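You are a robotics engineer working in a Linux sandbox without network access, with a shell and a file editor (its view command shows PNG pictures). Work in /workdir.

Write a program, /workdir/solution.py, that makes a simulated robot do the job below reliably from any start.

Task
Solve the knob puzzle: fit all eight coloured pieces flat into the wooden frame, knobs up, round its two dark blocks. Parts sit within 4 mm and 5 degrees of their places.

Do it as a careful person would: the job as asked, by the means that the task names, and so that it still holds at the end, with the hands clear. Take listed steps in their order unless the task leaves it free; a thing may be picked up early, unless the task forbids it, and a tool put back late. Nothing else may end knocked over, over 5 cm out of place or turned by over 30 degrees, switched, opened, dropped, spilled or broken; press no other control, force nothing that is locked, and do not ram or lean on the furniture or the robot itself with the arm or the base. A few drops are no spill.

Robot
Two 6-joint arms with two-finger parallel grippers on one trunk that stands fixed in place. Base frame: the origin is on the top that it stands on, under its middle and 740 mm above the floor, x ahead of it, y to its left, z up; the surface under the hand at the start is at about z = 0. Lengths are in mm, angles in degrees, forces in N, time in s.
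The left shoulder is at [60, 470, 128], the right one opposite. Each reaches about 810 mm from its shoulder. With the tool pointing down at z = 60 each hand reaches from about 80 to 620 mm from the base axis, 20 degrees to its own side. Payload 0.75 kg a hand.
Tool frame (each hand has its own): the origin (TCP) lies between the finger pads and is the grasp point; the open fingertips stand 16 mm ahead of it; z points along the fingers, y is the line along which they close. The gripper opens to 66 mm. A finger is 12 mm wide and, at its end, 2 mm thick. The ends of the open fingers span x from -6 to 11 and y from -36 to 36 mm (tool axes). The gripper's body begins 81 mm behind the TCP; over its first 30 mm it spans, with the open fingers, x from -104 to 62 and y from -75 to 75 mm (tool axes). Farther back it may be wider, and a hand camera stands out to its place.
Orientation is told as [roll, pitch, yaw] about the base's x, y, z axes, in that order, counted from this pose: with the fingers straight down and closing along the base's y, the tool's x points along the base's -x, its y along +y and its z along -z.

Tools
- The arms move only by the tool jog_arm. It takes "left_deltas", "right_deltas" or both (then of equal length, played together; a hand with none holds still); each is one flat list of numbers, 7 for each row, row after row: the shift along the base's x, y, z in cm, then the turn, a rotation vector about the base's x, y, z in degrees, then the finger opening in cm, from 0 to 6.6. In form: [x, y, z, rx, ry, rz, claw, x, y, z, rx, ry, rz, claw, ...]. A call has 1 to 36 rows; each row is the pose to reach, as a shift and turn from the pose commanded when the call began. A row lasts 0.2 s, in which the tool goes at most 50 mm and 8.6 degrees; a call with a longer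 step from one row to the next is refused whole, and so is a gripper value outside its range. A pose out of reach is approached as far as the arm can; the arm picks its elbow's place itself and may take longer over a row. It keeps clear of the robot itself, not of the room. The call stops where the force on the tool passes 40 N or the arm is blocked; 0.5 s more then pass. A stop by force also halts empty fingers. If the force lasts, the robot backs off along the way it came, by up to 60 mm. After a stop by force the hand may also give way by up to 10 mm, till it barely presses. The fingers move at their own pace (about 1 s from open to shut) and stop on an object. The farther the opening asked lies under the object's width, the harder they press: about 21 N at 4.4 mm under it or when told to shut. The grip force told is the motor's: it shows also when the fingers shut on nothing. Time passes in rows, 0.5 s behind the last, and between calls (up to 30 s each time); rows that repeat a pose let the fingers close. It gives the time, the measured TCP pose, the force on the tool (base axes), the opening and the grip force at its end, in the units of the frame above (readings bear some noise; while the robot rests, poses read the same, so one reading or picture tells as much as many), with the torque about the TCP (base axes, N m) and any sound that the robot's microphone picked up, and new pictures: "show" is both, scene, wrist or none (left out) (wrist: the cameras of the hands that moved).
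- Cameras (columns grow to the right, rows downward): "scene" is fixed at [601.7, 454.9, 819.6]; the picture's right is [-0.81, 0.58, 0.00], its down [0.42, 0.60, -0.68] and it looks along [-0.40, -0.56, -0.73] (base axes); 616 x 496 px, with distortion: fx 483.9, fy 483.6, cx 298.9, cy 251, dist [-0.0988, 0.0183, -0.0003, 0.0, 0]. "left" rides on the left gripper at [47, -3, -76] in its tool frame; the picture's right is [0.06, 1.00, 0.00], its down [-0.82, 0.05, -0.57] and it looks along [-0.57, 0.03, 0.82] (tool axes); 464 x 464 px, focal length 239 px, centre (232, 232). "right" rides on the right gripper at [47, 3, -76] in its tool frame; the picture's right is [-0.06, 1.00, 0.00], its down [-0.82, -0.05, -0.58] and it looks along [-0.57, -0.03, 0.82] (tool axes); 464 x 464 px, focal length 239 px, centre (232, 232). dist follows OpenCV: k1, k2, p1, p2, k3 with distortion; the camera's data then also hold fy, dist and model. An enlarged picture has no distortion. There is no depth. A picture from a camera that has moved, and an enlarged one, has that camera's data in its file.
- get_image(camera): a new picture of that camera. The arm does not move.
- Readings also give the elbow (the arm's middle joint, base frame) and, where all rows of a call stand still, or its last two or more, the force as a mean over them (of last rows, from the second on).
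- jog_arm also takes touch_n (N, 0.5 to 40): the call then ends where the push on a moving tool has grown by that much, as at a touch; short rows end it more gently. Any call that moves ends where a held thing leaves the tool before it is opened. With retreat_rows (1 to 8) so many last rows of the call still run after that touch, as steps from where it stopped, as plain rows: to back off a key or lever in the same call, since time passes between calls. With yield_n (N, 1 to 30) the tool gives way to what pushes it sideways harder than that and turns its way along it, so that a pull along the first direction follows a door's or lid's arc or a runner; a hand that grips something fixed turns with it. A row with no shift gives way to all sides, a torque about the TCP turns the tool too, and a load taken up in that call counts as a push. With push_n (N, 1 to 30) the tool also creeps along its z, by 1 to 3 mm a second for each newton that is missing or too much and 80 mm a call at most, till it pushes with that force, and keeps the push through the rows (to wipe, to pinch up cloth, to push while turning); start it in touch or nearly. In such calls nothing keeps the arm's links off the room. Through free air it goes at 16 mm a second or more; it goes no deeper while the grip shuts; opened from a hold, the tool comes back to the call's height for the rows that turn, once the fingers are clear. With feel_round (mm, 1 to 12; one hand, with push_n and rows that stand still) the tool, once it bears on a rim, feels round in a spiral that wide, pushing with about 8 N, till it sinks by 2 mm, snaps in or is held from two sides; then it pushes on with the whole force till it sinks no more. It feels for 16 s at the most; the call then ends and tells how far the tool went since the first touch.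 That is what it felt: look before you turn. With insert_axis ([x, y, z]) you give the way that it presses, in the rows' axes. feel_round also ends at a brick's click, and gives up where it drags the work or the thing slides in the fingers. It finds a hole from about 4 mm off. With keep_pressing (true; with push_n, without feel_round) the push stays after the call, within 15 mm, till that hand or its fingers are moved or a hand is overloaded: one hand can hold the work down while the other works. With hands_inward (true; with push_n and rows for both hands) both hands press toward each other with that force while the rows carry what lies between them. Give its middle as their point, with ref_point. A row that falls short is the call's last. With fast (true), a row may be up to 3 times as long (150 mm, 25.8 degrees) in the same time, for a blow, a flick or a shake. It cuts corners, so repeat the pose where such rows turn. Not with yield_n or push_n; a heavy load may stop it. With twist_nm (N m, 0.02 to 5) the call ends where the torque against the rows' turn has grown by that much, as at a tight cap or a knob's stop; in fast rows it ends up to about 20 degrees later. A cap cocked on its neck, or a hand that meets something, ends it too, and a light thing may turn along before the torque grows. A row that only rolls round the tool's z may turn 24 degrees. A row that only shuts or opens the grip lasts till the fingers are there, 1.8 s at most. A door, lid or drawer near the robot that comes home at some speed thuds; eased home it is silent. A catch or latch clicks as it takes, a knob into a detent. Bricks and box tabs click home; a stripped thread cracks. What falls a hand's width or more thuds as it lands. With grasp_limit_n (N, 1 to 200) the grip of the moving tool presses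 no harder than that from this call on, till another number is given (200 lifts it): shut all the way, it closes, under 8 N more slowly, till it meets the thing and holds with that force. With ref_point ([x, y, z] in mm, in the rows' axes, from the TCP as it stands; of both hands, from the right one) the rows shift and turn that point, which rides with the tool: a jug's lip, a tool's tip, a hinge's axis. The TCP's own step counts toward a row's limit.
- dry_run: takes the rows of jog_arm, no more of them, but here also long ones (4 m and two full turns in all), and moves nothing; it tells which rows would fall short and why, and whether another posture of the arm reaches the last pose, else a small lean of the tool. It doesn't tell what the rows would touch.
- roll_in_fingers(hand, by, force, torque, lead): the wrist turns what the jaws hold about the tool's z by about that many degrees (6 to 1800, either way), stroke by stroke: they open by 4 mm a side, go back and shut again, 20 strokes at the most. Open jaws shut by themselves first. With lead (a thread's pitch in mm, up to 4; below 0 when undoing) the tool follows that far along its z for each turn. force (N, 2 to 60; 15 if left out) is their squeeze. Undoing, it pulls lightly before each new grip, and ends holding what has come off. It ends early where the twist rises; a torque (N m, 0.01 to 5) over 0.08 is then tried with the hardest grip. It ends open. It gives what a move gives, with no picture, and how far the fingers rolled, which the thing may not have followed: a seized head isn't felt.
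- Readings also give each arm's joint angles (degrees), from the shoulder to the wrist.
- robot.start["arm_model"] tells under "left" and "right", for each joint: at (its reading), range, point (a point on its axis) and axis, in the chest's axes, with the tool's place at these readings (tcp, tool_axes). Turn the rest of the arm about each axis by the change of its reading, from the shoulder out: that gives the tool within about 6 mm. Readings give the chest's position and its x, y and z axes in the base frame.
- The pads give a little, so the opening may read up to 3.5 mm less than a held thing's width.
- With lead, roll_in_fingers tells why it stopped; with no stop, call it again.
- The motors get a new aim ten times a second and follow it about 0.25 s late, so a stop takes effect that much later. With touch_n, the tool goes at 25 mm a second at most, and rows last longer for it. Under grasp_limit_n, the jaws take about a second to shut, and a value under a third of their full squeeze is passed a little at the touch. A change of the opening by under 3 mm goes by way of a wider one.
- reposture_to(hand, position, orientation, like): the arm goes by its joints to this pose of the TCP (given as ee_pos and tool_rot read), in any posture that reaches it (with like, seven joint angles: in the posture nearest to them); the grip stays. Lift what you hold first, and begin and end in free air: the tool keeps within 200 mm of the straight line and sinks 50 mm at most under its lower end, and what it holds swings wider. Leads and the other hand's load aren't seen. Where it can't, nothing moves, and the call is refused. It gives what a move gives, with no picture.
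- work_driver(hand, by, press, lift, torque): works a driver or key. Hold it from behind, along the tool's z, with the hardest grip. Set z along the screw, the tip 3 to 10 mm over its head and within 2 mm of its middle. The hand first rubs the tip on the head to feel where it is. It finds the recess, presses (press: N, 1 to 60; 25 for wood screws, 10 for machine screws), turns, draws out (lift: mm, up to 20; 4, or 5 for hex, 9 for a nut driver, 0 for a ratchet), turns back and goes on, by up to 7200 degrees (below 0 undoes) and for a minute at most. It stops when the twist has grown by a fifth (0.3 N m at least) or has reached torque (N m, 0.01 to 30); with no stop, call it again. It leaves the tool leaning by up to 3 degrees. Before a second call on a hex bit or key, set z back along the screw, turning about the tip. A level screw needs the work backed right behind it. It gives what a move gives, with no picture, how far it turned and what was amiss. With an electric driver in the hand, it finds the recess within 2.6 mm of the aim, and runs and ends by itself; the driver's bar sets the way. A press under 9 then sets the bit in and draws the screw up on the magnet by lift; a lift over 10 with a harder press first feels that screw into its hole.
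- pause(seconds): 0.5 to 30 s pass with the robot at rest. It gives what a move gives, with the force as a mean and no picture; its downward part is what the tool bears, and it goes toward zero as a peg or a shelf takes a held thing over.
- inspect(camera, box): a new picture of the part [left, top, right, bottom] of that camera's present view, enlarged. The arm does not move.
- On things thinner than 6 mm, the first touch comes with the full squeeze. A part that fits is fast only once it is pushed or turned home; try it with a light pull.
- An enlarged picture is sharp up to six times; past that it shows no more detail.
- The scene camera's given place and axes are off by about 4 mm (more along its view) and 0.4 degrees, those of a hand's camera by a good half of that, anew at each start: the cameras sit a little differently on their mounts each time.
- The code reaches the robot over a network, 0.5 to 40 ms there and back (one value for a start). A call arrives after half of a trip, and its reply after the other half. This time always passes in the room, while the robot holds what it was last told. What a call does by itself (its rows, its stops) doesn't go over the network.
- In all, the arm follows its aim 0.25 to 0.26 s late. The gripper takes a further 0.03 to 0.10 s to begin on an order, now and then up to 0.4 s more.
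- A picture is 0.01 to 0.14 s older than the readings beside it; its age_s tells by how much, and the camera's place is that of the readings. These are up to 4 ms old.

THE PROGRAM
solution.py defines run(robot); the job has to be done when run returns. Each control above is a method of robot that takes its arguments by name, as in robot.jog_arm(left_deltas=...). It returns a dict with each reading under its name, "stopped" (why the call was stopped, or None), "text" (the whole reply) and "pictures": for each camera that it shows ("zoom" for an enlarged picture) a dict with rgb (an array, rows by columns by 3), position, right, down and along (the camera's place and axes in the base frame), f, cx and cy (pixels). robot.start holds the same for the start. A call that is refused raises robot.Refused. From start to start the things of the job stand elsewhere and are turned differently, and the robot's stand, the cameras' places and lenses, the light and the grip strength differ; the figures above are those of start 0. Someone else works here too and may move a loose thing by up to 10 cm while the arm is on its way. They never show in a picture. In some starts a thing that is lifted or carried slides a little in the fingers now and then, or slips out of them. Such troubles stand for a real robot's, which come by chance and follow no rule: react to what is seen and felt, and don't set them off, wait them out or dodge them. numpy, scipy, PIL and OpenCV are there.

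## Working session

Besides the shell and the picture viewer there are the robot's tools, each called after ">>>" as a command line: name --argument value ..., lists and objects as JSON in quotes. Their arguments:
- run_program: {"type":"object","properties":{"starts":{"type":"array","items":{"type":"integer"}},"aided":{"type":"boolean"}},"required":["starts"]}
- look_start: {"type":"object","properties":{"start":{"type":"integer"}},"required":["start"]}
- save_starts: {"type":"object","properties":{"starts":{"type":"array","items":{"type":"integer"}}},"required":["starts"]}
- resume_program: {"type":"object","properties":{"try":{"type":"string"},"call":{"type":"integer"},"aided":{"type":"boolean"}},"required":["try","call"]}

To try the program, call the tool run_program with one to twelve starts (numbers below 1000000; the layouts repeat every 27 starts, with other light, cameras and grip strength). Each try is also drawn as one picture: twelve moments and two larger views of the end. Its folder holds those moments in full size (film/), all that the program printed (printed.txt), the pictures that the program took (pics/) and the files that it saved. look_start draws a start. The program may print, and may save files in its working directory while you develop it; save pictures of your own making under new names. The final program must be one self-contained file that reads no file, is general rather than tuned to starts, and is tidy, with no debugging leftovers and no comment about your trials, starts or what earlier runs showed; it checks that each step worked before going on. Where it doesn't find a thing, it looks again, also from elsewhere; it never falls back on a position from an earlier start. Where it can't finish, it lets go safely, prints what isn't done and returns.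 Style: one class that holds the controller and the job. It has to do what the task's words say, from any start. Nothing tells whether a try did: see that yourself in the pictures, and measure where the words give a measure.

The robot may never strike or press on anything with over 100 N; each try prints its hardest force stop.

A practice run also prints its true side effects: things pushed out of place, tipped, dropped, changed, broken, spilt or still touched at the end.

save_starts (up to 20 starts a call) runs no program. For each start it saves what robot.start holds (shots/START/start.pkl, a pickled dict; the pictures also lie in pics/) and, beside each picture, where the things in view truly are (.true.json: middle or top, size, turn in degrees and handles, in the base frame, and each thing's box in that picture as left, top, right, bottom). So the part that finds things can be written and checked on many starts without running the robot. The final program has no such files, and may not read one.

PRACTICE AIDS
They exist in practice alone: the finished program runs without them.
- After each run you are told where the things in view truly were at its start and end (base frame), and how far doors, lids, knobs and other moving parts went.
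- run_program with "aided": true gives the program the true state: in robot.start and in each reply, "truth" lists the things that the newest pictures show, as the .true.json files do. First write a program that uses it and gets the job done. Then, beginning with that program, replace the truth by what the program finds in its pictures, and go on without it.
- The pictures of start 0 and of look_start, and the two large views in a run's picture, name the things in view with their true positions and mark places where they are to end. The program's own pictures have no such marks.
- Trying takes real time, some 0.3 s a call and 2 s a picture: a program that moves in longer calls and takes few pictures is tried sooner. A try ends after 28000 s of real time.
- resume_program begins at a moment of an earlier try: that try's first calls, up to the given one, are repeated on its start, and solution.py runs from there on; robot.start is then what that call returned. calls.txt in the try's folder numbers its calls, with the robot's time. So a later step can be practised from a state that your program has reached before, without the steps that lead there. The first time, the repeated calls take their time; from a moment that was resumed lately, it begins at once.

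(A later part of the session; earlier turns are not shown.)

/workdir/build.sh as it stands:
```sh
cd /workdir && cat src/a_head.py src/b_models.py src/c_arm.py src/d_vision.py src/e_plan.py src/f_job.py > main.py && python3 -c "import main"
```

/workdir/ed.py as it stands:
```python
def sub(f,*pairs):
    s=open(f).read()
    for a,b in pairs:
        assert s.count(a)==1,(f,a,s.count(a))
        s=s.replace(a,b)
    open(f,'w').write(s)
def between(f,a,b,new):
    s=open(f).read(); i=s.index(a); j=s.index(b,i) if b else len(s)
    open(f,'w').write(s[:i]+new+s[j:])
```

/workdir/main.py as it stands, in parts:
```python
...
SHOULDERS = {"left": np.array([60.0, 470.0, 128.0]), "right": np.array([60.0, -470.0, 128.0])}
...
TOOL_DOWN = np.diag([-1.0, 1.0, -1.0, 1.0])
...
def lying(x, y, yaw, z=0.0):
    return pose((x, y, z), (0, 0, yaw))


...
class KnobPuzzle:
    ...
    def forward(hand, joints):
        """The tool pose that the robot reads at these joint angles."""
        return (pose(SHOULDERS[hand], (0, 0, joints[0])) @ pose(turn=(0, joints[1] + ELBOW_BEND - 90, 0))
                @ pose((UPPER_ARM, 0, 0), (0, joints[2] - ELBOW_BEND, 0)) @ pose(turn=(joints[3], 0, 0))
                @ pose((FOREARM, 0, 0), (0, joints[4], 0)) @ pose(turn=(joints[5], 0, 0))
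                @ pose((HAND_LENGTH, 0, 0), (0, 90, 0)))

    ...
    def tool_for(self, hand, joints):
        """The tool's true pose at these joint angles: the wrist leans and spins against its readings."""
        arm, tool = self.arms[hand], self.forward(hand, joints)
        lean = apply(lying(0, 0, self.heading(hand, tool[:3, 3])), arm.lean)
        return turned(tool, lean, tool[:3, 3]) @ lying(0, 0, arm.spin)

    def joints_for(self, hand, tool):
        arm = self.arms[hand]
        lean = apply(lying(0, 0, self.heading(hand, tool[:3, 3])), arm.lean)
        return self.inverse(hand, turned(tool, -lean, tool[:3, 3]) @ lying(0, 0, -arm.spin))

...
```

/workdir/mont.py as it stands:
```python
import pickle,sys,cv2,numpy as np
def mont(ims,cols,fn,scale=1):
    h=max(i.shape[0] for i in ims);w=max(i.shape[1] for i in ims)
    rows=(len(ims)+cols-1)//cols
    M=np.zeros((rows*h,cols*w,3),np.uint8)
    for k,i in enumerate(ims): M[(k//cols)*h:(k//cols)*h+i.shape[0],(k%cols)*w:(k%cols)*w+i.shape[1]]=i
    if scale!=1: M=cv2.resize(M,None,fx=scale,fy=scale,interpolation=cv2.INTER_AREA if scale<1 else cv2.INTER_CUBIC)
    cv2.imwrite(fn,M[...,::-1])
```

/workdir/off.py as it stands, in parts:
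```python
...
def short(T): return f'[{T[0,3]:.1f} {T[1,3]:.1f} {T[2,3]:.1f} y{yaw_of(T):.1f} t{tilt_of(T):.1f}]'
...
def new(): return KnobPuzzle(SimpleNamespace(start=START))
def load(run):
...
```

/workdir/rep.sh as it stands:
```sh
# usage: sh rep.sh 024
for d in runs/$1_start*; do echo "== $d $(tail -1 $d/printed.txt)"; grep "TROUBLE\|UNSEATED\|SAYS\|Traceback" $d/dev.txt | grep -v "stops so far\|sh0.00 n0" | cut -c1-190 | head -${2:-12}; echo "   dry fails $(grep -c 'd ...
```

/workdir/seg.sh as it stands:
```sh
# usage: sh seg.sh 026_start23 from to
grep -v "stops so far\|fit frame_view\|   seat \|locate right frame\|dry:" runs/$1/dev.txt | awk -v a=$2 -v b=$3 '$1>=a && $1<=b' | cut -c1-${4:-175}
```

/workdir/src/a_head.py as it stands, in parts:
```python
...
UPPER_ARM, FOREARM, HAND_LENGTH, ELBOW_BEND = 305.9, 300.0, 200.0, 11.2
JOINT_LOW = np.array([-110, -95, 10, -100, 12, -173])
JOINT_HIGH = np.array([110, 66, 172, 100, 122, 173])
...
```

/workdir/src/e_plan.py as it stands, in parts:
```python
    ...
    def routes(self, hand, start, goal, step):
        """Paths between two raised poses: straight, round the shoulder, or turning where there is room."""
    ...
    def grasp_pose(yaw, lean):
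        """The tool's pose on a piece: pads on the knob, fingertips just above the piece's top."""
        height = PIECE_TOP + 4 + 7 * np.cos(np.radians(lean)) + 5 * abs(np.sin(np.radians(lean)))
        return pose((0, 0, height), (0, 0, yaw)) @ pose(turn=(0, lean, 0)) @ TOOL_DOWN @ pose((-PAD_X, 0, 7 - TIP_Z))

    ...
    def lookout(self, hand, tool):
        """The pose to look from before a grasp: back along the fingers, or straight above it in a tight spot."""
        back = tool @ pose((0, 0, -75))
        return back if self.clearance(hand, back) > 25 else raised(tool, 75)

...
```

>>> run_program --starts '[307,308,310,311]' --aided true

```text
start 307: the program ran to its end; ended at 1226 s after 837 calls; force stops 0; side effects: none; picture: runs/041_start307/film.png
truly, at the start (base frame, mm): wooden puzzle frame middle [521.0, -178.0, 9.0], turned 77.0 degrees; red puzzle piece middle [241.0, 1.0, 16.0], turned -40.0 degrees; blue puzzle piece middle [571.0, -353.0, 16.0], turned -83.0 degrees; yellow puzzle piece middle [297.0, -437.0, 16.0], turned 80.0 degrees; green puzzle piece middle [223.0, -174.0, 16.0], turned 46.0 degrees; orange puzzle piece middle [318.0, -282.0, 16.0], turned 100.0 degrees; pink puzzle piece middle [321.0, -115.0, 16.0], turned 33.0 degrees; purple puzzle piece middle [215.0, -372.0, 16.0], turned 86.0 degrees; white puzzle piece middle [512.0, 48.0, 16.0], turned 143.0 degrees; brown capacitor middle [361.0, 211.0, 29.0], turned -90.0 degrees; green terminal block middle [413.0, 213.0, 20.0], turned -90.0 degrees; yellow fuse middle [361.0, 247.0, 19.0], turned -90.0 degrees; pink parts holder middle [385.0, 255.0, 8.0], turned -90.0 degrees; green terminal block middle [413.0, 255.0, 20.0], turned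 -90.0 degrees; blue fuse middle [361.0, 275.0, 19.0], turned -90.0 degrees; red fuse middle [361.0, 303.0, 19.0], turned -90.0 degrees
truly, at the end (base frame, mm): wooden puzzle frame middle [521.0, -177.0, 9.0], turned 77.0 degrees; red puzzle piece middle [569.0, -147.0, 26.0], turned 76.0 degrees; blue puzzle piece middle [504.0, -162.0, 26.0], turned 77.0 degrees; yellow puzzle piece middle [504.0, -122.0, 26.0], turned 77.0 degrees; green puzzle piece middle [553.0, -216.0, 26.0], turned 76.0 degrees; orange puzzle piece middle [488.0, -189.0, 26.0], turned 77.0 degrees; pink puzzle piece middle [540.0, -141.0, 26.0], turned 76.0 degrees; purple puzzle piece middle [490.0, -221.0, 26.0], turned 76.0 degrees; white puzzle piece middle [526.0, -199.0, 26.0], turned 76.0 degrees; red fuse middle [361.0, 303.0, 19.0], turned -90.0 degrees; blue fuse middle [361.0, 275.0, 19.0], turned -90.0 degrees; yellow fuse middle [361.0, 247.0, 19.0], turned -90.0 degrees; green terminal block middle [413.0, 297.0, 20.0], turned -90.0 degrees; brown capacitor middle [361.0, 211.0, 29.0], turned -90.0 degrees; pink parts holder middle [385.0, 255.0, 8.0], turned -90.0 degrees; green terminal block middle [413.0, 255.0, 20.0], turned -90.0 degrees
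All eight pieces are seated.
seated 8 calls 837

start 308: the program ran to its end; ended at 981 s after 675 calls; force stops 0; side effects: none; picture: runs/041_start308/film.png
truly, at the start (base frame, mm): wooden puzzle frame middle [533.0, -236.0, 9.0], turned 93.0 degrees; red puzzle piece middle [497.0, 4.0, 16.0], turned 131.0 degrees; blue puzzle piece middle [470.0, -435.0, 16.0], turned -168.0 degrees; yellow puzzle piece middle [293.0, -40.0, 16.0], turned 178.0 degrees; green puzzle piece middle [607.0, 18.0, 16.0], turned -173.0 degrees; orange puzzle piece middle [240.0, -314.0, 16.0], turned 108.0 degrees; pink puzzle piece middle [116.0, 6.0, 16.0], turned 5.0 degrees; purple puzzle piece middle [371.0, -236.0, 16.0], turned -27.0 degrees; white puzzle piece middle [412.0, 118.0, 16.0], turned -57.0 degrees; brown capacitor middle [361.0, 211.0, 29.0], turned -90.0 degrees; green terminal block middle [413.0, 213.0, 20.0], turned -90.0 degrees; yellow fuse middle [361.0, 247.0, 19.0], turned -90.0 degrees; pink parts holder middle [385.0, 255.0, 8.0], turned -90.0 degrees; blue fuse middle [361.0, 275.0, 19.0], turned -90.0 degrees; green terminal block middle [413.0, 255.0, 20.0], turned -90.0 degrees; red fuse middle [361.0, 303.0, 19.0], turned -90.0 degrees
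truly, at the end (base frame, mm): wooden puzzle frame middle [533.0, -236.0, 9.0], turned 93.0 degrees; red puzzle piece middle [571.0, -194.0, 26.0], turned 92.0 degrees; blue puzzle piece middle [512.0, -226.0, 26.0], turned 92.0 degrees; yellow puzzle piece middle [501.0, -186.0, 26.0], turned 92.0 degrees; green puzzle piece middle [575.0, -263.0, 26.0], turned 92.0 degrees; orange puzzle piece middle [503.0, -256.0, 26.0], turned 92.0 degrees; pink puzzle piece middle [541.0, -195.0, 26.0], turned 92.0 degrees; purple puzzle piece middle [515.0, -286.0, 26.0], turned 93.0 degrees; white puzzle piece middle [543.0, -255.0, 26.0], turned 92.0 degrees; red fuse middle [361.0, 303.0, 19.0], turned -90.0 degrees; blue fuse middle [361.0, 275.0, 19.0], turned -90.0 degrees; yellow fuse middle [361.0, 247.0, 19.0], turned -90.0 degrees; green terminal block middle [413.0, 297.0, 20.0], turned -90.0 degrees; brown capacitor middle [361.0, 211.0, 29.0], turned -90.0 degrees; pink parts holder middle [385.0, 255.0, 8.0], turned -90.0 degrees; green terminal block middle [413.0, 255.0, 20.0], turned -90.0 degrees
All eight pieces are seated.
seated 8 calls 675

start 310: the program ran to its end; ended at 755 s after 563 calls; force stops 0; side effects: none; picture: runs/041_start310/film.png
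truly, at the start (base frame, mm): wooden puzzle frame middle [355.0, -295.0, 9.0], turned -87.0 degrees; red puzzle piece middle [280.0, -129.0, 16.0], turned 156.0 degrees; blue puzzle piece middle [532.0, -313.0, 16.0], turned 163.0 degrees; yellow puzzle piece middle [500.0, -217.0, 16.0], turned 40.0 degrees; green puzzle piece middle [212.0, 57.0, 16.0], turned -103.0 degrees; orange puzzle piece middle [119.0, -182.0, 16.0], turned -124.0 degrees; pink puzzle piece middle [390.0, -18.0, 16.0], turned -68.0 degrees; purple puzzle piece middle [407.0, -499.0, 16.0], turned 155.0 degrees; white puzzle piece middle [491.0, -128.0, 16.0], turned 168.0 degrees; brown capacitor middle [361.0, 211.0, 29.0], turned -90.0 degrees; green terminal block middle [413.0, 213.0, 20.0], turned -90.0 degrees; yellow fuse middle [361.0, 247.0, 19.0], turned -90.0 degrees; pink parts holder middle [385.0, 255.0, 8.0], turned -90.0 degrees; blue fuse middle [361.0, 275.0, 19.0], turned -90.0 degrees; green terminal block middle [413.0, 255.0, 20.0], turned -90.0 degrees; red fuse middle [361.0, 303.0, 19.0], turned -90.0 degrees
truly, at the end (base frame, mm): wooden puzzle frame middle [355.0, -295.0, 9.0], turned -87.0 degrees; red puzzle piece middle [318.0, -337.0, 26.0], turned -87.0 degrees; blue puzzle piece middle [376.0, -304.0, 26.0], turned -87.0 degrees; yellow puzzle piece middle [388.0, -343.0, 26.0], turned -87.0 degrees; green puzzle piece middle [314.0, -267.0, 26.0], turned -87.0 degrees; orange puzzle piece middle [385.0, -273.0, 26.0], turned -87.0 degrees; pink puzzle piece middle [348.0, -336.0, 26.0], turned -87.0 degrees; purple puzzle piece middle [373.0, -244.0, 26.0], turned -87.0 degrees; white puzzle piece middle [345.0, -275.0, 26.0], turned -87.0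 degrees; red fuse middle [361.0, 303.0, 19.0], turned -90.0 degrees; blue fuse middle [361.0, 275.0, 19.0], turned -90.0 degrees; yellow fuse middle [361.0, 247.0, 19.0], turned -90.0 degrees; green terminal block middle [413.0, 297.0, 20.0], turned -90.0 degrees; brown capacitor middle [361.0, 211.0, 29.0], turned -90.0 degrees; pink parts holder middle [385.0, 255.0, 8.0], turned -90.0 degrees; green terminal block middle [413.0, 255.0, 20.0], turned -90.0 degrees
All eight pieces are seated.
seated 8 calls 563

start 311: the program ran to its end; ended at 955 s after 679 calls; force stops 0; side effects: none; picture: runs/041_start311/film.png
truly, at the start (base frame, mm): wooden puzzle frame middle [402.0, -288.0, 9.0], turned -36.0 degrees; red puzzle piece middle [359.0, -35.0, 16.0], turned -89.0 degrees; blue puzzle piece middle [80.0, -279.0, 16.0], turned 88.0 degrees; yellow puzzle piece middle [328.0, -610.0, 16.0], turned 10.0 degrees; green puzzle piece middle [179.0, -137.0, 16.0], turned -110.0 degrees; orange puzzle piece middle [236.0, -523.0, 16.0], turned 157.0 degrees; pink puzzle piece middle [136.0, 16.0, 16.0], turned -161.0 degrees; purple puzzle piece middle [144.0, -581.0, 16.0], turned -3.0 degrees; white puzzle piece middle [235.0, 6.0, 16.0], turned -39.0 degrees; control board leaflet middle [514.0, 390.0, 133.0], turned -90.0 degrees; purple stepper driver middle [315.0, 549.0, 12.0], turned -180.0 degrees; purple stepper driver middle [315.0, 607.0, 12.0], turned 95.0 degrees; purple stepper driver middle [315.0, 665.0, 12.0], turned -86.0 degrees; green terminal block middle [313.0, 197.0, 20.0], turned -90.0 degrees; red fuse middle [261.0, 203.0, 19.0], turned -90.0 degrees; blue fuse middle [261.0, 175.0, 19.0], turned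 -90.0 degrees
truly, at the end (base frame, mm): wooden puzzle frame middle [403.0, -288.0, 9.0], turned -36.0 degrees; red puzzle piece middle [412.0, -344.0, 26.0], turned -36.0 degrees; blue puzzle piece middle [423.0, -278.0, 26.0], turned -36.0 degrees; yellow puzzle piece middle [461.0, -293.0, 26.0], turned -36.0 degrees; green puzzle piece middle [355.0, -303.0, 26.0], turned -36.0 degrees; orange puzzle piece middle [406.0, -252.0, 26.0], turned -36.0 degrees; pink puzzle piece middle [429.0, -320.0, 26.0], turned -36.0 degrees; purple puzzle piece middle [375.0, -242.0, 26.0], turned -35.0 degrees; white puzzle piece middle [382.0, -284.0, 26.0], turned -37.0 degrees; red fuse middle [261.0, 203.0, 19.0], turned -90.0 degrees; green terminal block middle [313.0, 197.0, 20.0], turned -90.0 degrees; purple stepper driver middle [315.0, 549.0, 12.0], turned -180.0 degrees; blue fuse middle [261.0, 175.0, 19.0], turned -90.0 degrees; control board leaflet middle [514.0, 390.0, 133.0], turned -90.0 degrees; yellow fuse middle [261.0, 147.0, 19.0], turned -90.0 degrees; green terminal block middle [313.0, 155.0, 20.0], turned -90.0 degrees
All eight pieces are seated.
seated 8 calls 679
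```

```bash
cd /workdir && cp main.py solution.py; sh rep.sh 041 25; grep -h "SENDFAIL\|SETTLEFAIL" runs/041_*/dev.txt
```

```text
== runs/041_start307 seated 8 calls 837
 177 TROUBLE RuntimeError('the yellow piece is not seen upright in the fingers')
 509 TROUBLE RuntimeError('the green piece does not go in')
 559 TROUBLE RuntimeError('the right arm was stopped: stopped in row 32 (right hand): the arm was blocked; the commanded pose is now the measured one')
   dry fails 0, lowers 17, spots 3
== runs/041_start308 seated 8 calls 675
 339 TROUBLE RuntimeError('the red piece was lost from sight')
   dry fails 0, lowers 12, spots 3
== runs/041_start310 seated 8 calls 563
 284 TROUBLE RuntimeError('the orange piece was lost from sight')
   dry fails 0, lowers 8, spots 0
== runs/041_start311 seated 8 calls 679
 361 TROUBLE RuntimeError('the right hand has no free route')
 394 TROUBLE RuntimeError('the white piece was lost from sight')
   dry fails 32, lowers 9, spots 1
 557   SENDFAIL right ['handle', 'pick', 'look_from', 'go_to', 'travel', 'follow'] from [473.9 -152.3 169.2 y-135.4 t179.2] at [483.5 -13.6 95.5 y-163.2 t148.0] to [491.4 8.8 105.9 y-177.1 t140.9] joints [  56.1   43.3   56.2  -33.4   61.4 -134.7] clear 84 leeway 429 [-2.7, -4.8, -0.9] [199.1, -263.3, 305.9] 43
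```

```bash
cd /workdir; cmp main.py solution.py; sh seg.sh 041_start307 535 600 200; ls runs/041_start307/pics | awk -F_ '$1>=500 && $1<=640' | grep png | tr '\n' ' '; sed -n '550,562p' runs/041_start307/calls.txt
```

```text
 535   locate scene frame [523.8 -179.0 -3.6 y76.6 t0.4] sh0.78 n553 sc398 TRUE[ 521. -177.   77.] z0 t0
 536   locate scene yellow [430.2 -418.2 0.0 y168.7 t0.1] sh0.89 n63 sc52 TRUE[ 432.8 -415.9  169. ] z0 t0
 537   locate scene white [532.2 36.1 -5.1 y142.8 t1.0] sh0.89 n77 sc65 TRUE[528.  36. 143.] z0 t0
 538   locate scene green [249.8 -166.9 -0.3 y47.3 t0.1] sh0.99 n80 sc73 TRUE[ 252.1 -165.3   48. ] z0 t0
 552 OVERVIEW [528.1 -175.2 0.9 y76.1 t0.0] [11.1 -2.7 -0. ] 0.9 [ 45.2   1.2 -78.7] {0: 744} seated 5 bias [0.0, -0.22, 0.06, 0.0, 0.02, 0.02] drag [ 0.2 -0.3  0.3  0.2 -0.3  0.3]
 554 PLAN white right 72 lean 36 True 10.0 cpu6
 557   SENDFAIL right ['handle', 'pick', 'look_from', 'go_to', 'travel', 'follow'] from [473.9 -152.3 169.2 y-135.4 t179.2] at [483.5 -13.6 95.5 y-163.2 t148.0] to [491.4 8.8 105.9 y-177.1 t140.9] joi
 559 TROUBLE RuntimeError('the right arm was stopped: stopped in row 32 (right hand): the arm was blocked; the commanded pose is now the measured one')
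 565   locate scene frame [522.7 -179.4 -2.7 y76.7 t0.5] sh0.81 n570 sc427 TRUE[ 521. -177.   77.] z0 t0
 566   locate scene yellow [430.2 -418.1 0.0 y168.7 t0.1] sh0.89 n63 sc51 TRUE[ 432.8 -415.9  169. ] z0 t0
 567   locate scene white [532.1 36.0 -5.0 y142.7 t1.0] sh0.89 n77 sc65 TRUE[528.  36. 143.] z0 t0
 568   locate scene green [249.7 -167.0 -0.2 y47.3 t0.0] sh1.00 n81 sc75 TRUE[ 252.1 -165.3   48. ] z0 t0
 582 OVERVIEW [528.0 -175.4 0.8 y76.1 t0.0] [11.1 -2.6 -0. ] 0.9 [ 45.2   1.2 -78.5] {0: 744} seated 5 bias [-0.02, -0.01, -0.01, -0.0, 0.06, 0.0] drag [ 0.4 -0.1  0.3 -0.5 -0.7  0. ]
 592   FALLEN examine yellow [439.0 -422.1 17.2 y170.4 t3.9] TRUE[ 432.8 -415.9  169. ] z0 t0
 594 PLAN yellow right 192 lean 15 True 2.3 cpu5
 599   locate right yellow [438.0 -421.8 1.2 y171.8 t0.3] sh0.97 n71 sc64 TRUE[ 432.8 -415.9  169. ] z0 t0
505_right.png 508_right.png 512_right.png 520_right.png 528_right.png 531_right.png 539_right.png 542_right.png 549_right.png 556_right.png 564_scene.png 565_zoom.png 566_zoom.png 584_scene.png 585_zoom.png 586_zoom.png 587_zoom.png 588_zoom.png 593_right.png 595_zoom.png 600_right.png 602_zoom.png 609_scene.png 610_right.png 615_scene.png 616_zoom.png 617_zoom.png 618_zoom.png 619_zoom.png 624_right.png 626_zoom.png 631_right.png 633_zoom.png 638_right.png 550 784.3 s get_image
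551 788.4 s pause
552 788.4 s inspect
553 794.6 s dry_run
554 794.6 s dry_run
555 795.6 s jog_arm
556 795.7 s dry_run
557 803.4 s jog_arm
558 803.5 s get_image
559 803.5 s get_image
560 803.6 s dry_run
561 810.4 s jog_arm
562 813.3 s jog_arm
```

```bash
cd /workdir && python3 - <<'E'
import cv2,numpy as np
a=cv2.imread('runs/041_start307/pics/609_scene.png'); b=cv2.imread('runs/041_start307/pics/610_right.png')
a=cv2.resize(a,None,fx=1.8,fy=1.8,interpolation=cv2.INTER_CUBIC); b=cv2.resize(b,(a.shape[0]*2//3,)*2)
b=np.vstack([b,np.zeros((a.shape[0]-b.shape[0],b.shape[1],3),np.uint8)])
cv2.imwrite('m.png',np.clip(np.hstack([a,b])*1.5,0,255).astype(np.uint8))
E
grep SENDFAIL runs/041_start307/dev.txt; grep OVERVIEW runs/041_start307/dev.txt | cut -c1-150
```

```text
 557   SENDFAIL right ['handle', 'pick', 'look_from', 'go_to', 'travel', 'follow'] from [473.9 -152.3 169.2 y-135.4 t179.2] at [483.5 -13.6 95.5 y-163.2 t148.0] to [491.4 8.8 105.9 y-177.1 t140.9] joints [  56.1   43.3   56.2  -33.4   61.4 -134.7] clear 84 leeway 429 [-2.7, -4.8, -0.9] [199.1, -263.3, 305.9] 43
  30 OVERVIEW [527.9 -178.1 1.1 y76.0 t0.0] [10.3 -2.1 -0. ] 0.9 [ 45.3   1.1 -78.7] {0: 744} seated 0 bias [-0.06, 0.06, -0.09, 0.03, -0.03, -0.0] dr
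  88 OVERVIEW [530.0 -174.8 4.2 y77.4 t0.0] [10.  -1.2  0. ] 0.9 [ 45.3   1.2 -78.8] {0: 744} seated 1 bias [-0.02, -0.12, 0.0, -0.04, 0.02, -0.03] dr
 153 OVERVIEW [530.0 -174.3 2.5 y77.7 t0.0] [10.2 -1.6 -0. ] 0.9 [ 45.3   1.2 -78.7] {0: 744} seated 2 bias [0.01, -0.04, 0.04, 0.06, -0.01, -0.01] dr
 225 OVERVIEW [527.7 -177.8 1.0 y76.2 t0.0] [10.4 -2.2 -0. ] 0.9 [ 45.3   1.2 -78.7] {0: 744} seated 2 bias [0.02, 0.06, 0.05, -0.01, -0.1, 0.03] drag
 306 OVERVIEW [529.3 -173.4 4.2 y76.9 t0.0] [10.5 -1.5 -0. ] 0.9 [ 45.3   1.2 -78.7] {0: 744} seated 3 bias [-0.05, -0.03, -0.05, -0.0, 0.03, -0.02] d
 370 OVERVIEW [528.0 -175.5 -0.9 y78.4 t0.0] [10.  -2.9  0. ] 0.9 [ 45.3   1.2 -78.7] {0: 744} seated 4 bias [0.01, -0.12, 0.03, 0.0, 0.05, 0.07] drag
 430 OVERVIEW [528.4 -174.5 1.1 y75.8 t0.0] [11.2 -2.9 -0. ] 0.9 [ 45.3   1.2 -78.7] {0: 744} seated 5 bias [0.03, 0.13, -0.1, 0.07, 0.11, 0.15] drag 
 552 OVERVIEW [528.1 -175.2 0.9 y76.1 t0.0] [11.1 -2.7 -0. ] 0.9 [ 45.2   1.2 -78.7] {0: 744} seated 5 bias [0.0, -0.22, 0.06, 0.0, 0.02, 0.02] drag [
 582 OVERVIEW [528.0 -175.4 0.8 y76.1 t0.0] [11.1 -2.6 -0. ] 0.9 [ 45.2   1.2 -78.5] {0: 744} seated 5 bias [-0.02, -0.01, -0.01, -0.0, 0.06, 0.0] dra
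 652 OVERVIEW [527.0 -178.1 0.5 y75.9 t0.0] [10.3 -2.  -0. ] 0.9 [ 45.2   1.2 -78.4] {0: 744} seated 6 bias [-0.04, -0.12, -0.07, 0.09, 0.05, -0.01] d
 725 OVERVIEW [526.5 -176.3 -3.0 y78.5 t0.0] [10.1 -2.1  0. ] 0.9 [ 45.2   1.2 -78.4] {0: 744} seated 7 bias [0.03, -0.11, 0.19, -0.1, -0.18, 0.04] dr
 834 OVERVIEW [526.8 -174.8 0.3 y75.9 t0.0] [11.2 -2.5  0. ] 0.9 [ 45.2   1.2 -78.3] {0: 744} seated 8 bias [-0.05, -0.12, 0.05, 0.05, 0.07, -0.02] dr
```

View /workdir/m.png

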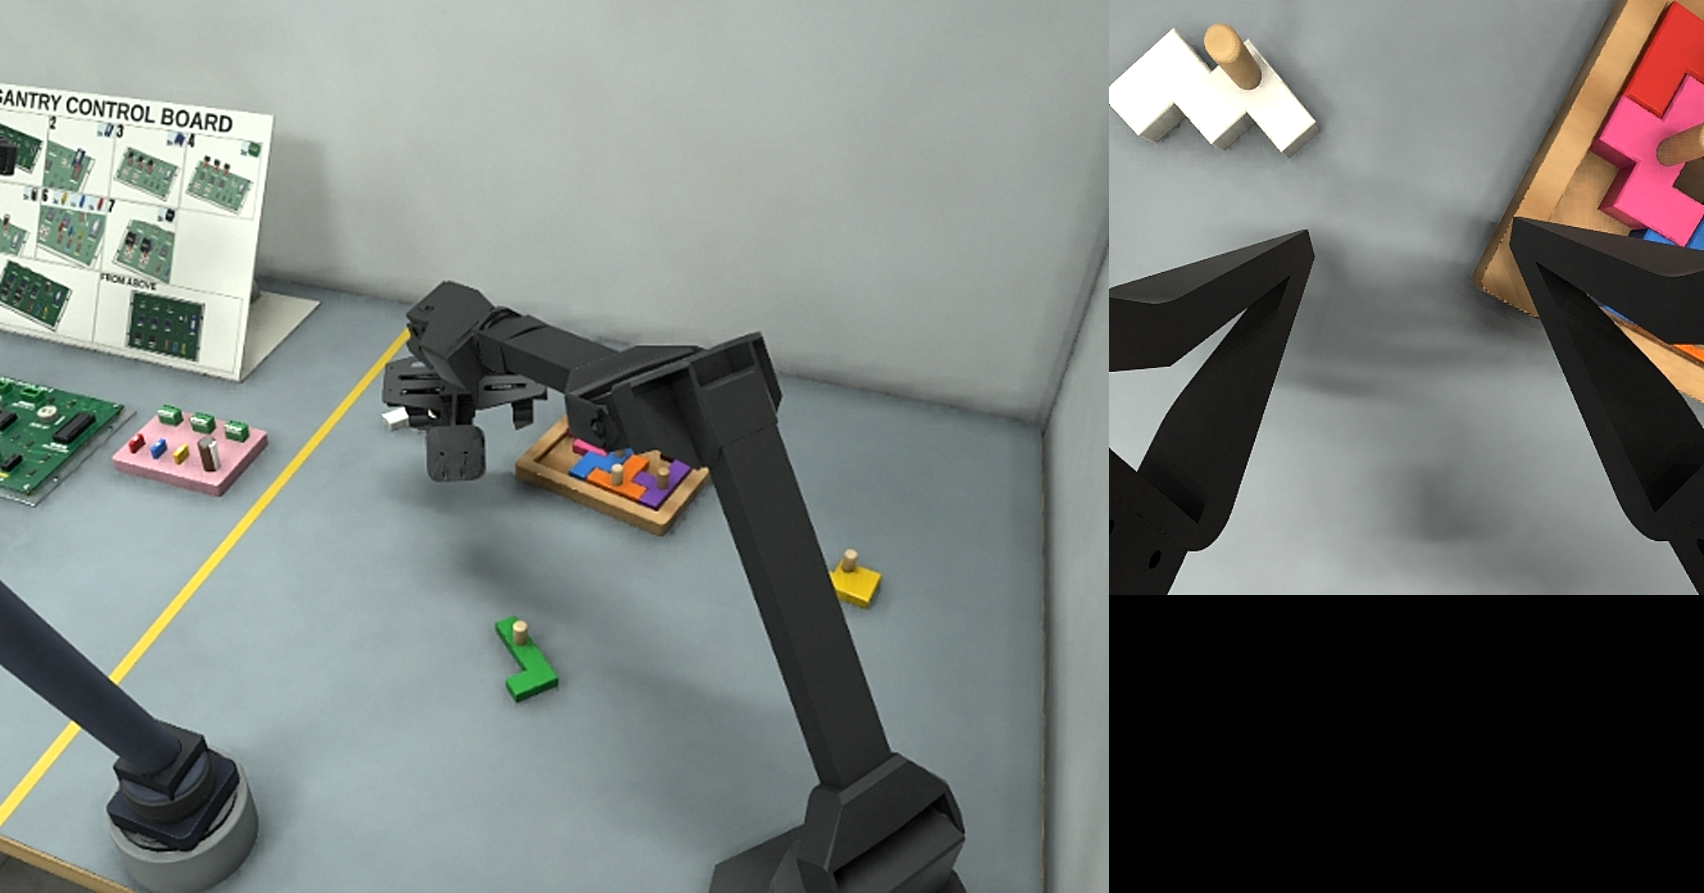

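```bash
cd /workdir && cat > t46.py <<'E'
from off import *
p=new(); p.walls={0:744}; p.places={'frame':lying(528,-175,76)}; p.extent=np.array([618,570,48.])
a=p.arms['right']; a.lean=np.array([11.1,-2.7,0]); a.spin=.9
place=lying(532.2,36.1,142.8,-5.1); goal=p.lookout('right',place@p.grasp_pose(72,36))
print(short(goal),p.joints_for('right',goal))
for yaw in (-45.4,44.6,134.6,-135.4):
  start=lying(473.9,-152.3,yaw,169.2)@TOOL_DOWN
  print(yaw,short(start),p.joints_for('right',start))
import pickle
K=pickle.load(open('runs/041_start307/fits.pkl','rb'))
v=[k['view'] for k in K if k['view']['n']<=553][-1]; print(v['n'],v['arm'].joints)
start=p.tool_for('right',v['arm'].joints)
for path in list(p.routes('right',start,goal,40))[:2]:
    J=np.array([p.joints_for('right',t) for t in path]); print(len(J))
    for t,j in zip(path,J): print(short(t),j.round(1),round(norm(p.forward('right',j)[:3,3]-200*p.forward('right',j)[:3,2]-SHOULDERS['right'])))
E
python3 t46.py | head -60
```

```text
[489.7 6.5 85.7 y-145.2 t144.0] [  54.14   42.11   60.66  -27.49   48.45 -152.13]
-45.4 [473.9 -152.3 169.2 y0.0 t180.0] [ 41.65  39.14  42.82 -11.09 101.37  84.28]
44.6 [473.9 -152.3 169.2 y0.0 t180.0] [ 41.65  39.14  42.82 -11.09 101.37  -5.72]
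134.6 [473.9 -152.3 169.2 y0.0 t180.0] [ 41.65  39.14  42.82 -11.09 101.37 -95.72]
-135.4 [473.9 -152.3 169.2 y0.0 t180.0] [ 41.65  39.14  42.82 -11.09 101.37 174.28]
552 [ 41.4   39.39  42.41 -10.27 101.6    2.37]
40
[473.9 -151.5 168.3 y-110.6 t179.1] [ 41.4  39.5  42.2 -10.3 101.7   2.1] 584
[474.0 -150.7 167.9 y-89.6 t179.1] [ 41.5  39.9  41.6 -10.3 102.1   1.3] 585
[474.1 -149.5 167.3 y-61.1 t178.9] [ 41.6  40.6  40.6 -10.3 102.8  -0.1] 586
[474.3 -147.8 166.4 y-33.4 t178.7] [ 41.7  41.5  39.1 -10.4 103.8  -1.9] 588
[474.5 -145.7 165.3 y-11.0 t178.3] [ 41.9  42.7  37.  -10.5 105.1  -4.3] 591
[474.8 -143.1 163.9 y6.0 t177.7] [ 42.1  44.4  34.4 -10.7 106.7  -7.3] 594
[475.1 -140.0 162.3 y19.2 t177.1] [ 42.4  46.4  30.8 -11.  108.8 -10.8] 597
[475.4 -136.6 160.5 y29.9 t176.3] [ 42.8  49.3  26.  -11.6 111.6 -14.8] 601
[475.8 -132.7 158.5 y39.2 t175.5] [ 43.2  54.   17.3 -12.5 116.3 -19.9] 605
[476.2 -128.5 156.3 y47.6 t174.5] [ 43.7  57.5  11.2 -13.7 119.7 -25.1] 606
[476.7 -124.0 153.9 y55.4 t173.5] [ 44.3  58.   11.2 -14.7 120.  -30. ] 606
[477.1 -119.1 151.4 y63.1 t172.4] [ 45.   58.5  11.2 -15.9 120.2 -35.3] 606
[477.7 -113.9 148.7 y70.6 t171.2] [ 45.8  59.1  11.2 -17.3 120.3 -40.9] 606
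[478.2 -108.5 145.8 y78.0 t170.0] [ 46.7  59.6  11.2 -18.9 120.2 -46.7] 606
[478.8 -102.9 142.9 y85.4 t168.7] [ 47.6  60.2  11.2 -20.7 119.8 -52.8] 606
[479.3 -97.0 139.8 y92.9 t167.4] [ 48.5  60.8  11.2 -22.7 119.2 -59.1] 606
[479.9 -91.1 136.7 y100.4 t166.1] [ 49.5  61.3  11.2 -24.7 118.3 -65.5] 606
[480.5 -85.0 133.5 y107.9 t164.7] [ 50.5  61.9  11.2 -26.7 117.1 -72. ] 606
[481.2 -78.8 130.3 y115.4 t163.3] [ 51.5  62.4  11.2 -28.6 115.5 -78.4] 606
[481.8 -72.6 127.0 y122.8 t161.9] [ 52.5  62.8  11.2 -30.3 113.6 -84.7] 606
[482.4 -66.4 123.8 y130.2 t160.5] [ 53.4  63.3  11.2 -31.9 111.4 -90.9] 606
[483.0 -60.2 120.6 y137.5 t159.1] [ 54.2  63.7  11.2 -33.2 109.  -96.9] 606
[483.6 -54.1 117.4 y144.7 t157.7] [  55.    64.1   11.2  -34.2  106.2 -102.7] 606
[484.2 -48.1 114.3 y151.7 t156.4] [  55.6   64.4   11.2  -34.9  103.3 -108.4] 606
[484.8 -42.3 111.2 y158.5 t155.1] [  56.1   63.    14.6  -35.1   98.8 -112.8] 606
[485.4 -36.7 108.3 y165.0 t153.8] [  56.4   56.4   28.5  -35.    90.  -114.1] 599
[485.9 -31.2 105.4 y171.3 t152.5] [  56.6   53.1   35.5  -35.1   83.9 -117.1] 592
[486.4 -26.1 102.7 y177.3 t151.4] [  56.7   50.7   40.9  -35.2   78.5 -120.5] 586
[486.9 -21.2 100.2 y-177.1 t150.3] [  56.7   48.7   45.2  -35.1   73.6 -124. ] 579
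[487.4 -16.6 97.8 y-171.8 t149.2] [  56.5   47.1   48.7  -34.8   69.2 -127.6] 574
[487.8 -12.4 95.6 y-167.0 t148.3] [  56.3   45.9   51.6  -34.3   65.1 -131.2] 569
[488.2 -8.6 93.6 y-162.5 t147.4] [  56.    44.8   54.   -33.6   61.5 -134.7] 564
[488.5 -5.1 91.8 y-158.6 t146.6] [  55.7   44.    55.9  -32.7   58.3 -138.1] 560
[488.8 -2.1 90.2 y-155.1 t146.0] [  55.4   43.4   57.4  -31.7   55.6 -141.4] 557
[489.1 0.5 88.8 y-152.1 t145.4] [  55.    42.9   58.5  -30.7   53.4 -144.4] 555
[489.3 2.7 87.7 y-149.6 t144.9] [  54.7   42.6   59.4  -29.7   51.6 -147. ] 553
[489.4 4.4 86.8 y-147.7 t144.5] [  54.5   42.4   60.   -28.8   50.2 -149.2] 552
[489.6 5.6 86.2 y-146.3 t144.2] [  54.3   42.2   60.4  -28.1   49.2 -150.8] 551
[489.6 6.3 85.8 y-145.5 t144.1] [  54.2   42.1   60.6  -27.6   48.6 -151.8] 551
[489.7 6.5 85.7 y-145.2 t144.0] [  54.1   42.1   60.7  -27.5   48.5 -152.1] 550
40
[473.9 -151.5 168.3 y-110.6 t179.1] [ 41.4  39.5  42.2 -10.3 101.7   2.1] 584
[474.1 -150.8 167.9 y-89.6 t179.1] [ 41.5  39.9  41.6 -10.3 102.1   1.3] 585
[474.3 -149.8 167.3 y-61.1 t178.9] [ 41.5  40.5  40.6 -10.3 102.8  -0.1] 586
[474.6 -148.2 166.4 y-33.4 t178.7] [ 41.6  41.5  39.1 -10.4 103.8  -2. ] 588
[474.9 -146.3 165.3 y-11.0 t178.3] [ 41.8  42.7  37.1 -10.5 105.   -4.4] 591
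[475.4 -144.0 163.9 y6.0 t177.7] [ 42.   44.3  34.4 -10.7 106.7  -7.4] 594
[475.9 -141.2 162.3 y19.2 t177.1] [ 42.3  46.4  30.9 -11.  108.8 -10.9] 597
[476.4 -138.1 160.5 y29.9 t176.3] [ 42.6  49.1  26.2 -11.6 111.5 -15. ] 601
[477.1 -134.6 158.5 y39.2 t175.5] [ 43.   53.7  17.9 -12.5 116.  -20. ] 605
[477.7 -130.7 156.3 y47.6 t174.5] [ 43.5  57.5  11.2 -13.7 119.7 -25.4] 606
[478.4 -126.5 153.9 y55.4 t173.5] [ 44.   58.   11.2 -14.7 120.  -30.3] 606
[479.1 -122.0 151.4 y63.1 t172.4] [ 44.7  58.5  11.2 -15.9 120.2 -35.6] 606
```

```bash
cd /workdir && python3 - <<'E'
from ed import *
sub('src/a_head.py',('JOINT_LOW = np.array([-110, -95, 10, -100, 12, -173])','JOINT_LOW = np.array([-110, -95, 22, -100, 12, -173])'))
E
sh build.sh; sh seg.sh 041_start307 154 180 190; echo ...; sh seg.sh 041_start307 431 512 230
```

```text
 155 PLAN yellow right 324 lean -8 True 3.6 cpu3
 160   locate right yellow [279.0 -525.0 -1.3 y91.3 t0.1] sh1.00 n42 sc41 TRUE[ 271.5 -514.    87. ] z0 t0
 161 PLAN yellow right 12 lean 29 False 10.2 cpu2
 166   locate right yellow [308.5 -514.9 21.2 y92.4 t7.0] sh1.00 n61 sc58 TRUE[ 271.5 -514.    87. ] z0 t0
 170     pick yellow [305.4 -513.7 19.6 y92.6 t7.3] sh1.00 n33 sc32 near 1.03 t6.9 TRUE[ 271.5 -514.    87. ] z0 t0
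 173     pick yellow [303.8 -512.4 19.0 y93.1 t7.6] sh1.00 n21 sc20 near 1.01 t7.7 TRUE[ 271.5 -514.    87. ] z0 t0
 177     check_grip yellow [303.9 -512.3 19.1 y93.1 t7.6] sh0.00 n0 sc0 near 0.00 t7.6 TRUE[ 272.5 -514.    87. ] z0 t1
 177 TROUBLE RuntimeError('the yellow piece is not seen upright in the fingers')
...
 432 PLAN green right 156 lean 15 True 2.3 cpu4
 438   locate right green [255.8 -156.2 7.1 y50.9 t0.1] sh0.63 n58 sc34 TRUE[ 237.1 -173.8   46. ] z0 t0
 442     pick green [252.8 -161.5 5.4 y50.8 t1.5] sh1.00 n67 sc63 near 1.03 t4.0 TRUE[ 237.1 -173.8   46. ] z0 t0
 445     pick green [251.0 -161.2 5.6 y51.4 t1.4] sh1.00 n71 sc66 near 1.06 t4.3 TRUE[ 237.1 -173.8   46. ] z0 t0
 450     check_grip green [250.0 -160.3 5.8 y52.9 t1.5] sh1.00 n37 sc36 near 1.04 t1.8 TRUE[ 237.1 -171.5   47. ] z-1 t3
 458     check_grip green [572.7 -207.3 64.3 y76.1 t0.1] sh1.00 n37 sc35 near 1.04 t0.8 TRUE[ 570.4 -212.1   74. ] z66 t1
 458     fit sight [521.4 -172.6 -2.6 y78.7 t1.0] sh1.00 n369 sc357 [0.16, 0.1, 0.45]
 461     check_grip green [567.5 -203.1 47.6 y78.6 t0.2] sh1.00 n37 sc35 near 1.04 t0.7 TRUE[ 566.1 -207.7   76. ] z51 t0
 461     fit sight [520.8 -174.4 -4.3 y79.2 t0.1] sh0.99 n343 sc324 [0.13, 0.09, 0.31]
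 465     check_grip green [565.7 -203.8 25.0 y79.2 t0.0] sh1.00 n37 sc35 near 1.04 t1.6 TRUE[ 565.1 -208.7   76. ] z28 t1
 465     fit sight [520.0 -174.7 -4.5 y79.8 t0.1] sh0.97 n276 sc250 [0.11, 0.09, 0.22]
 465   SIGHT [-0.6 -0.2 19.4 y-0.6 t0.1] aside 0.7 up 19.5 TRUE[ 565.1 -208.7   76. ] z28 t1
 468     settle 0.5 2 [ 0.2  0.6 -0.2  0.1  0.1 -0.1]
 471   LOWER green (-0.6 1.0 13.1 F-1) (-0.2 0.1 11.7 F0) (-0.3 -0.1 10.8 F-1)
 473     check_grip green [566.3 -203.5 16.6 y79.7 t0.1] sh0.97 n36 sc33 near 1.07 t2.1 TRUE[ 566.  -207.5   77. ] z20 t0
 473     fit sight [519.9 -174.9 -4.3 y80.1 t0.1] sh0.90 n230 sc194 [0.12, 0.09, 0.25]
 473   SIGHT [-0.1 -0.6 10.8 y-0.4 t0.2] aside 0.8 up 11.0 TRUE[ 566.  -207.5   77. ] z20 t0
 478   LOWER green (-0.3 -0.5 10.6 F0) (-0.2 0.5 7.4 F-0) (1.1 -0.3 7.2 F0) (0.9 -0.7 7.0 F1) (0.9 -0.8 7.0 F1)
 480     check_grip green [566.9 -202.3 12.9 y80.2 t0.4] sh0.97 n36 sc32 near 1.07 t0.5 TRUE[ 566.  -207.5   77. ] z16 t1
 480     fit sight [519.8 -174.9 -4.2 y80.1 t0.1] sh0.91 n220 sc185 [0.12, 0.09, 0.25]
 480   SIGHT [1.2 -1.1 7.0 y0.1 t0.5] aside 1.7 up 7.3 TRUE[ 566.  -207.5   77. ] z16 t1
 483     check_grip green [567.2 -201.9 23.3 y79.9 t0.6] sh1.00 n37 sc35 near 1.07 t1.5 TRUE[ 567.  -206.5   77. ] z27 t1
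 483     fit sight [519.7 -175.0 -4.6 y79.9 t0.1] sh0.95 n267 sc232 [0.12, 0.09, 0.25]
 483   SIGHT [1.7 -1.4 17.7 y-0.0 t0.6] aside 2.3 up 18.0 TRUE[ 567.  -206.5   77. ] z27 t1
 485     settle 0.5 1 [-0.   0.1  0.8 -0.1 -0.1 -0.2]
 489   LOWER green (-1.0 1.4 13.6 F-0) (1.0 -0.6 11.8 F-0) (0.3 0.0 9.1 F-1) (0.7 -1.6 8.4 F1)
 491     check_grip green [567.0 -202.8 13.9 y79.5 t0.1] sh1.00 n37 sc34 near 1.05 t2.2 TRUE[ 567.  -207.5   77. ] z17 t0
 491     fit sight [519.4 -174.6 -4.2 y80.2 t0.1] sh0.95 n231 sc198 [0.12, 0.09, 0.23]
 491   SIGHT [0.4 -1.7 8.1 y-0.7 t0.1] aside 2.0 up 8.1 TRUE[ 567.  -207.5   77. ] z17 t0
 494     check_grip green [566.9 -202.9 25.7 y79.6 t0.2] sh1.00 n37 sc35 near 1.05 t1.7 TRUE[ 566.  -207.5   77. ] z29 t0
 494     fit sight [519.8 -174.8 -4.1 y79.9 t0.1] sh0.95 n269 sc235 [0.12, 0.1, 0.27]
 494   SIGHT [0.5 -1.4 19.7 y-0.4 t0.3] aside 1.6 up 19.7 TRUE[ 566.  -207.5   77. ] z29 t0
 496     settle 0.5 1 [-0.5 -0.2 -0.6  0.   0.2  0.1]
 499   LOWER green (0.3 -0.3 12.8 F1) (-0.1 0.4 12.1 F1) (0.1 0.1 10.8 F-1)
 501     check_grip green [565.4 -203.0 17.0 y79.8 t0.3] sh1.00 n37 sc35 near 1.04 t1.2 TRUE[ 565.  -207.5   77. ] z20 t1
 501     fit sight [519.7 -174.8 -3.8 y80.1 t0.1] sh0.95 n243 sc211 [0.11, 0.09, 0.22]
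 501   SIGHT [0.1 0.1 10.8 y-0.3 t0.4] aside 0.4 up 11.0 TRUE[ 565.  -207.5   77. ] z20 t1
 506   LOWER green (1.0 0.3 10.6 F-0) (-0.3 0.0 7.2 F0) (0.9 -1.0 7.3 F1) (0.5 -0.5 6.5 F2) (0.5 -0.5 6.5 F2)
 508     check_grip green [566.3 -202.5 12.5 y80.5 t0.4] sh0.94 n33 sc30 near 0.95 t0.9 TRUE[ 566.  -207.5   77. ] z16 t1
 508     fit sight [519.5 -174.9 -3.9 y80.1 t0.1] sh0.93 n227 sc194 [0.11, 0.09, 0.23]
 508   SIGHT [0.9 -0.8 6.4 y0.3 t0.5] aside 1.4 up 6.7 TRUE[ 566.  -207.5   77. ] z16 t1
 509 TROUBLE RuntimeError('the green piece does not go in')
```

```bash
cd /workdir && ls runs/040_start308/pics | grep left.png | tr '\n' ' '; python3 - <<'E'
import json,glob,numpy as np
for f in sorted(glob.glob('/workdir/runs/040_start308/pics/*.json')):
    n=int(f.split('/')[-1].split('_')[0])
    if n>380:
        j=json.load(open(f))
        if j.get('position',[0,0,0])[1]>-20 or 'scene' in f: print(f.split('/')[-1],np.round(j.get('position')),np.round(j.get('along'),2))
E
```

```text
000_left.png 459_left.png 564_left.png 607_left.png 390_right.json [480. -12. 185.] [-0.11 -0.05 -0.99]
394_zoom.json [489.  -5. 144.] [-0.1  -0.04 -0.99]
399_zoom.json [498.   0. 131.] [-0.11 -0.06 -0.99]
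405_zoom.json [504.   5. 120.] [-0.1  -0.04 -0.99]
459_left.json [382. 171. 184.] [ 0.34 -0.46 -0.82]
463_zoom.json [376. 170. 140.] [ 0.34 -0.47 -0.81]
466_zoom.json [377. 166. 125.] [ 0.32 -0.46 -0.83]
471_zoom.json [376. 166. 110.] [ 0.34 -0.45 -0.82]
564_left.json [557.  59. 181.] [-0.   -0.04 -1.  ]
568_zoom.json [568.  41. 149.] [-0.01 -0.04 -1.  ]
571_zoom.json [572.  36. 131.] [ 0.01 -0.03 -1.  ]
581_scene.json [502. 421. 849.] [-0.29 -0.54 -0.79]
582_zoom.json [502. 421. 849.] [-0.29 -0.54 -0.79]
583_zoom.json [502. 421. 849.] [-0.29 -0.54 -0.79]
607_left.json [506. 116. 129.] [ 0.71 -0.62 -0.33]
612_zoom.json [515.  93.  95.] [ 0.71 -0.62 -0.33]
615_zoom.json [523.  84.  81.] [ 0.71 -0.63 -0.32]
619_zoom.json [528.  79.  72.] [ 0.71 -0.62 -0.33]
```

```bash
cd /workdir && python3 - <<'E'
import cv2,numpy as np
d='runs/040_start308/pics/'
ims=[cv2.resize(cv2.imread(d+f),(464,464)) for f in ('564_left.png','568_zoom.png','571_zoom.png','583_zoom.png')]
cv2.imwrite('m.png',np.hstack(ims))
E
grep -c . runs/040_start308/calls.txt; sed -n '520,545p' runs/040_start308/calls.txt | tr '\n' ';'; grep "PLAN green" -A12 runs/041_start308/dev.txt | grep -v "seat\|frame" | cut -c1-160 | head -30
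```

```text
650
520 720.4 s inspect;521 722.0 s jog_arm;522 723.3 s jog_arm;523 724.7 s jog_arm;524 726.0 s jog_arm;525 728.7 s jog_arm;526 728.9 s dry_run;527 736.6 s jog_arm;528 742.5 s jog_arm;529 743.3 s reposture_to;530 743.3 s get_image;531 744.6 s inspect;532 749.2 s inspect;533 751.1 s jog_arm;534 751.2 s dry_run;535 754.5 s jog_arm;536 755.5 s pause;537 755.6 s get_image;538 761.1 s pause;539 761.1 s inspect;540 762.2 s jog_arm;541 762.2 s dry_run;542 764.1 s jog_arm;543 765.2 s pause;544 765.2 s get_image;545 770.6 s pause; 466 PLAN green left 324 lean 36 False 16.2 cpu5
 472   locate left green [593.3 23.5 3.3 y-174.4 t0.8] sh1.00 n88 sc86 TRUE[ 595.9   26.7 -173. ] z0 t0
 477     pick green [592.0 23.6 5.9 y-174.9 t3.9] sh0.96 n77 sc67 near 1.00 t4.1 TRUE[ 595.9   26.7 -173. ] z0 t0
 480     pick green [592.9 23.3 1.3 y-174.5 t0.7] sh0.97 n74 sc70 near 0.99 t0.4 TRUE[ 595.9   26.7 -173. ] z0 t0
 486     check_grip green [593.4 23.3 1.8 y-173.5 t0.7] sh0.85 n47 sc39 near 1.37 t1.4 TRUE[ 595.7   26.5 -172. ] z0 t2
 488 SPOT [343.4 -107.5 0.0 y162.7 t0.0] cpu6
 497   LOWER green (-0.5 0.1 13.1 F-0) (0.8 0.7 10.2 F-1) (-0.7 1.4 7.9 F-1) (0.5 0.2 6.6 F-1) (-0.3 0.2 4.2 F-2) (-0.2 1.0 3.4 F0)
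 507 PLAN green right 144 lean 15 True 2.2 cpu5
 512   locate right green [349.1 -107.4 -3.4 y163.2 t0.3] sh0.86 n80 sc60 TRUE[ 348.1 -104.6  164. ] z0 t0
 516     pick green [348.3 -108.2 0.1 y164.3 t0.4] sh1.00 n66 sc64 near 1.00 t0.6 TRUE[ 348.1 -104.6  164. ] z0 t0
 520     pick green [348.3 -108.4 0.2 y164.4 t0.2] sh1.00 n64 sc60 near 0.99 t0.5 TRUE[ 348.1 -104.6  164. ] z0 t0
 524     check_grip green [348.6 -108.2 -0.0 y164.8 t0.1] sh1.00 n38 sc37 near 1.01 t0.7 TRUE[ 348.1 -104.6  164. ] z0 t0
 530     check_grip green [585.7 -256.0 66.6 y92.1 t0.4] sh1.00 n39 sc38 near 1.00 t0.8 TRUE[ 585.6 -254.7   92. ] z67 t0
 530     fit sight [532.9 -236.3 0.4 y92.9 t0.4] sh0.99 n377 sc362 [0.15, 0.09, 0.42]
 533     check_grip green [585.3 -254.2 51.5 y93.1 t0.4] sh0.95 n37 sc35 near 1.01 t0.3 TRUE[ 584.6 -253.7   92. ] z52 t1
 533     fit sight [533.3 -237.1 -0.2 y92.9 t0.0] sh0.98 n324 sc307 [0.13, 0.09, 0.3]
 536     check_grip green [584.6 -253.8 31.2 y92.9 t0.3] sh0.97 n38 sc34 near 0.96 t1.1 TRUE[ 584.6 -252.7   92. ] z31 t1
 536     fit sight [533.2 -237.0 -0.0 y92.9 t0.0] sh0.98 n248 sc233 [0.12, 0.09, 0.24]
 536   SIGHT [0.6 -0.5 21.2 y0.0 t0.3] aside 0.8 up 21.3 TRUE[ 584.6 -252.7   92. ] z31 t1
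 538     settle 0.5 1 [-0.1  0.1 -0.6 -0.1  0.2  0.1]
```

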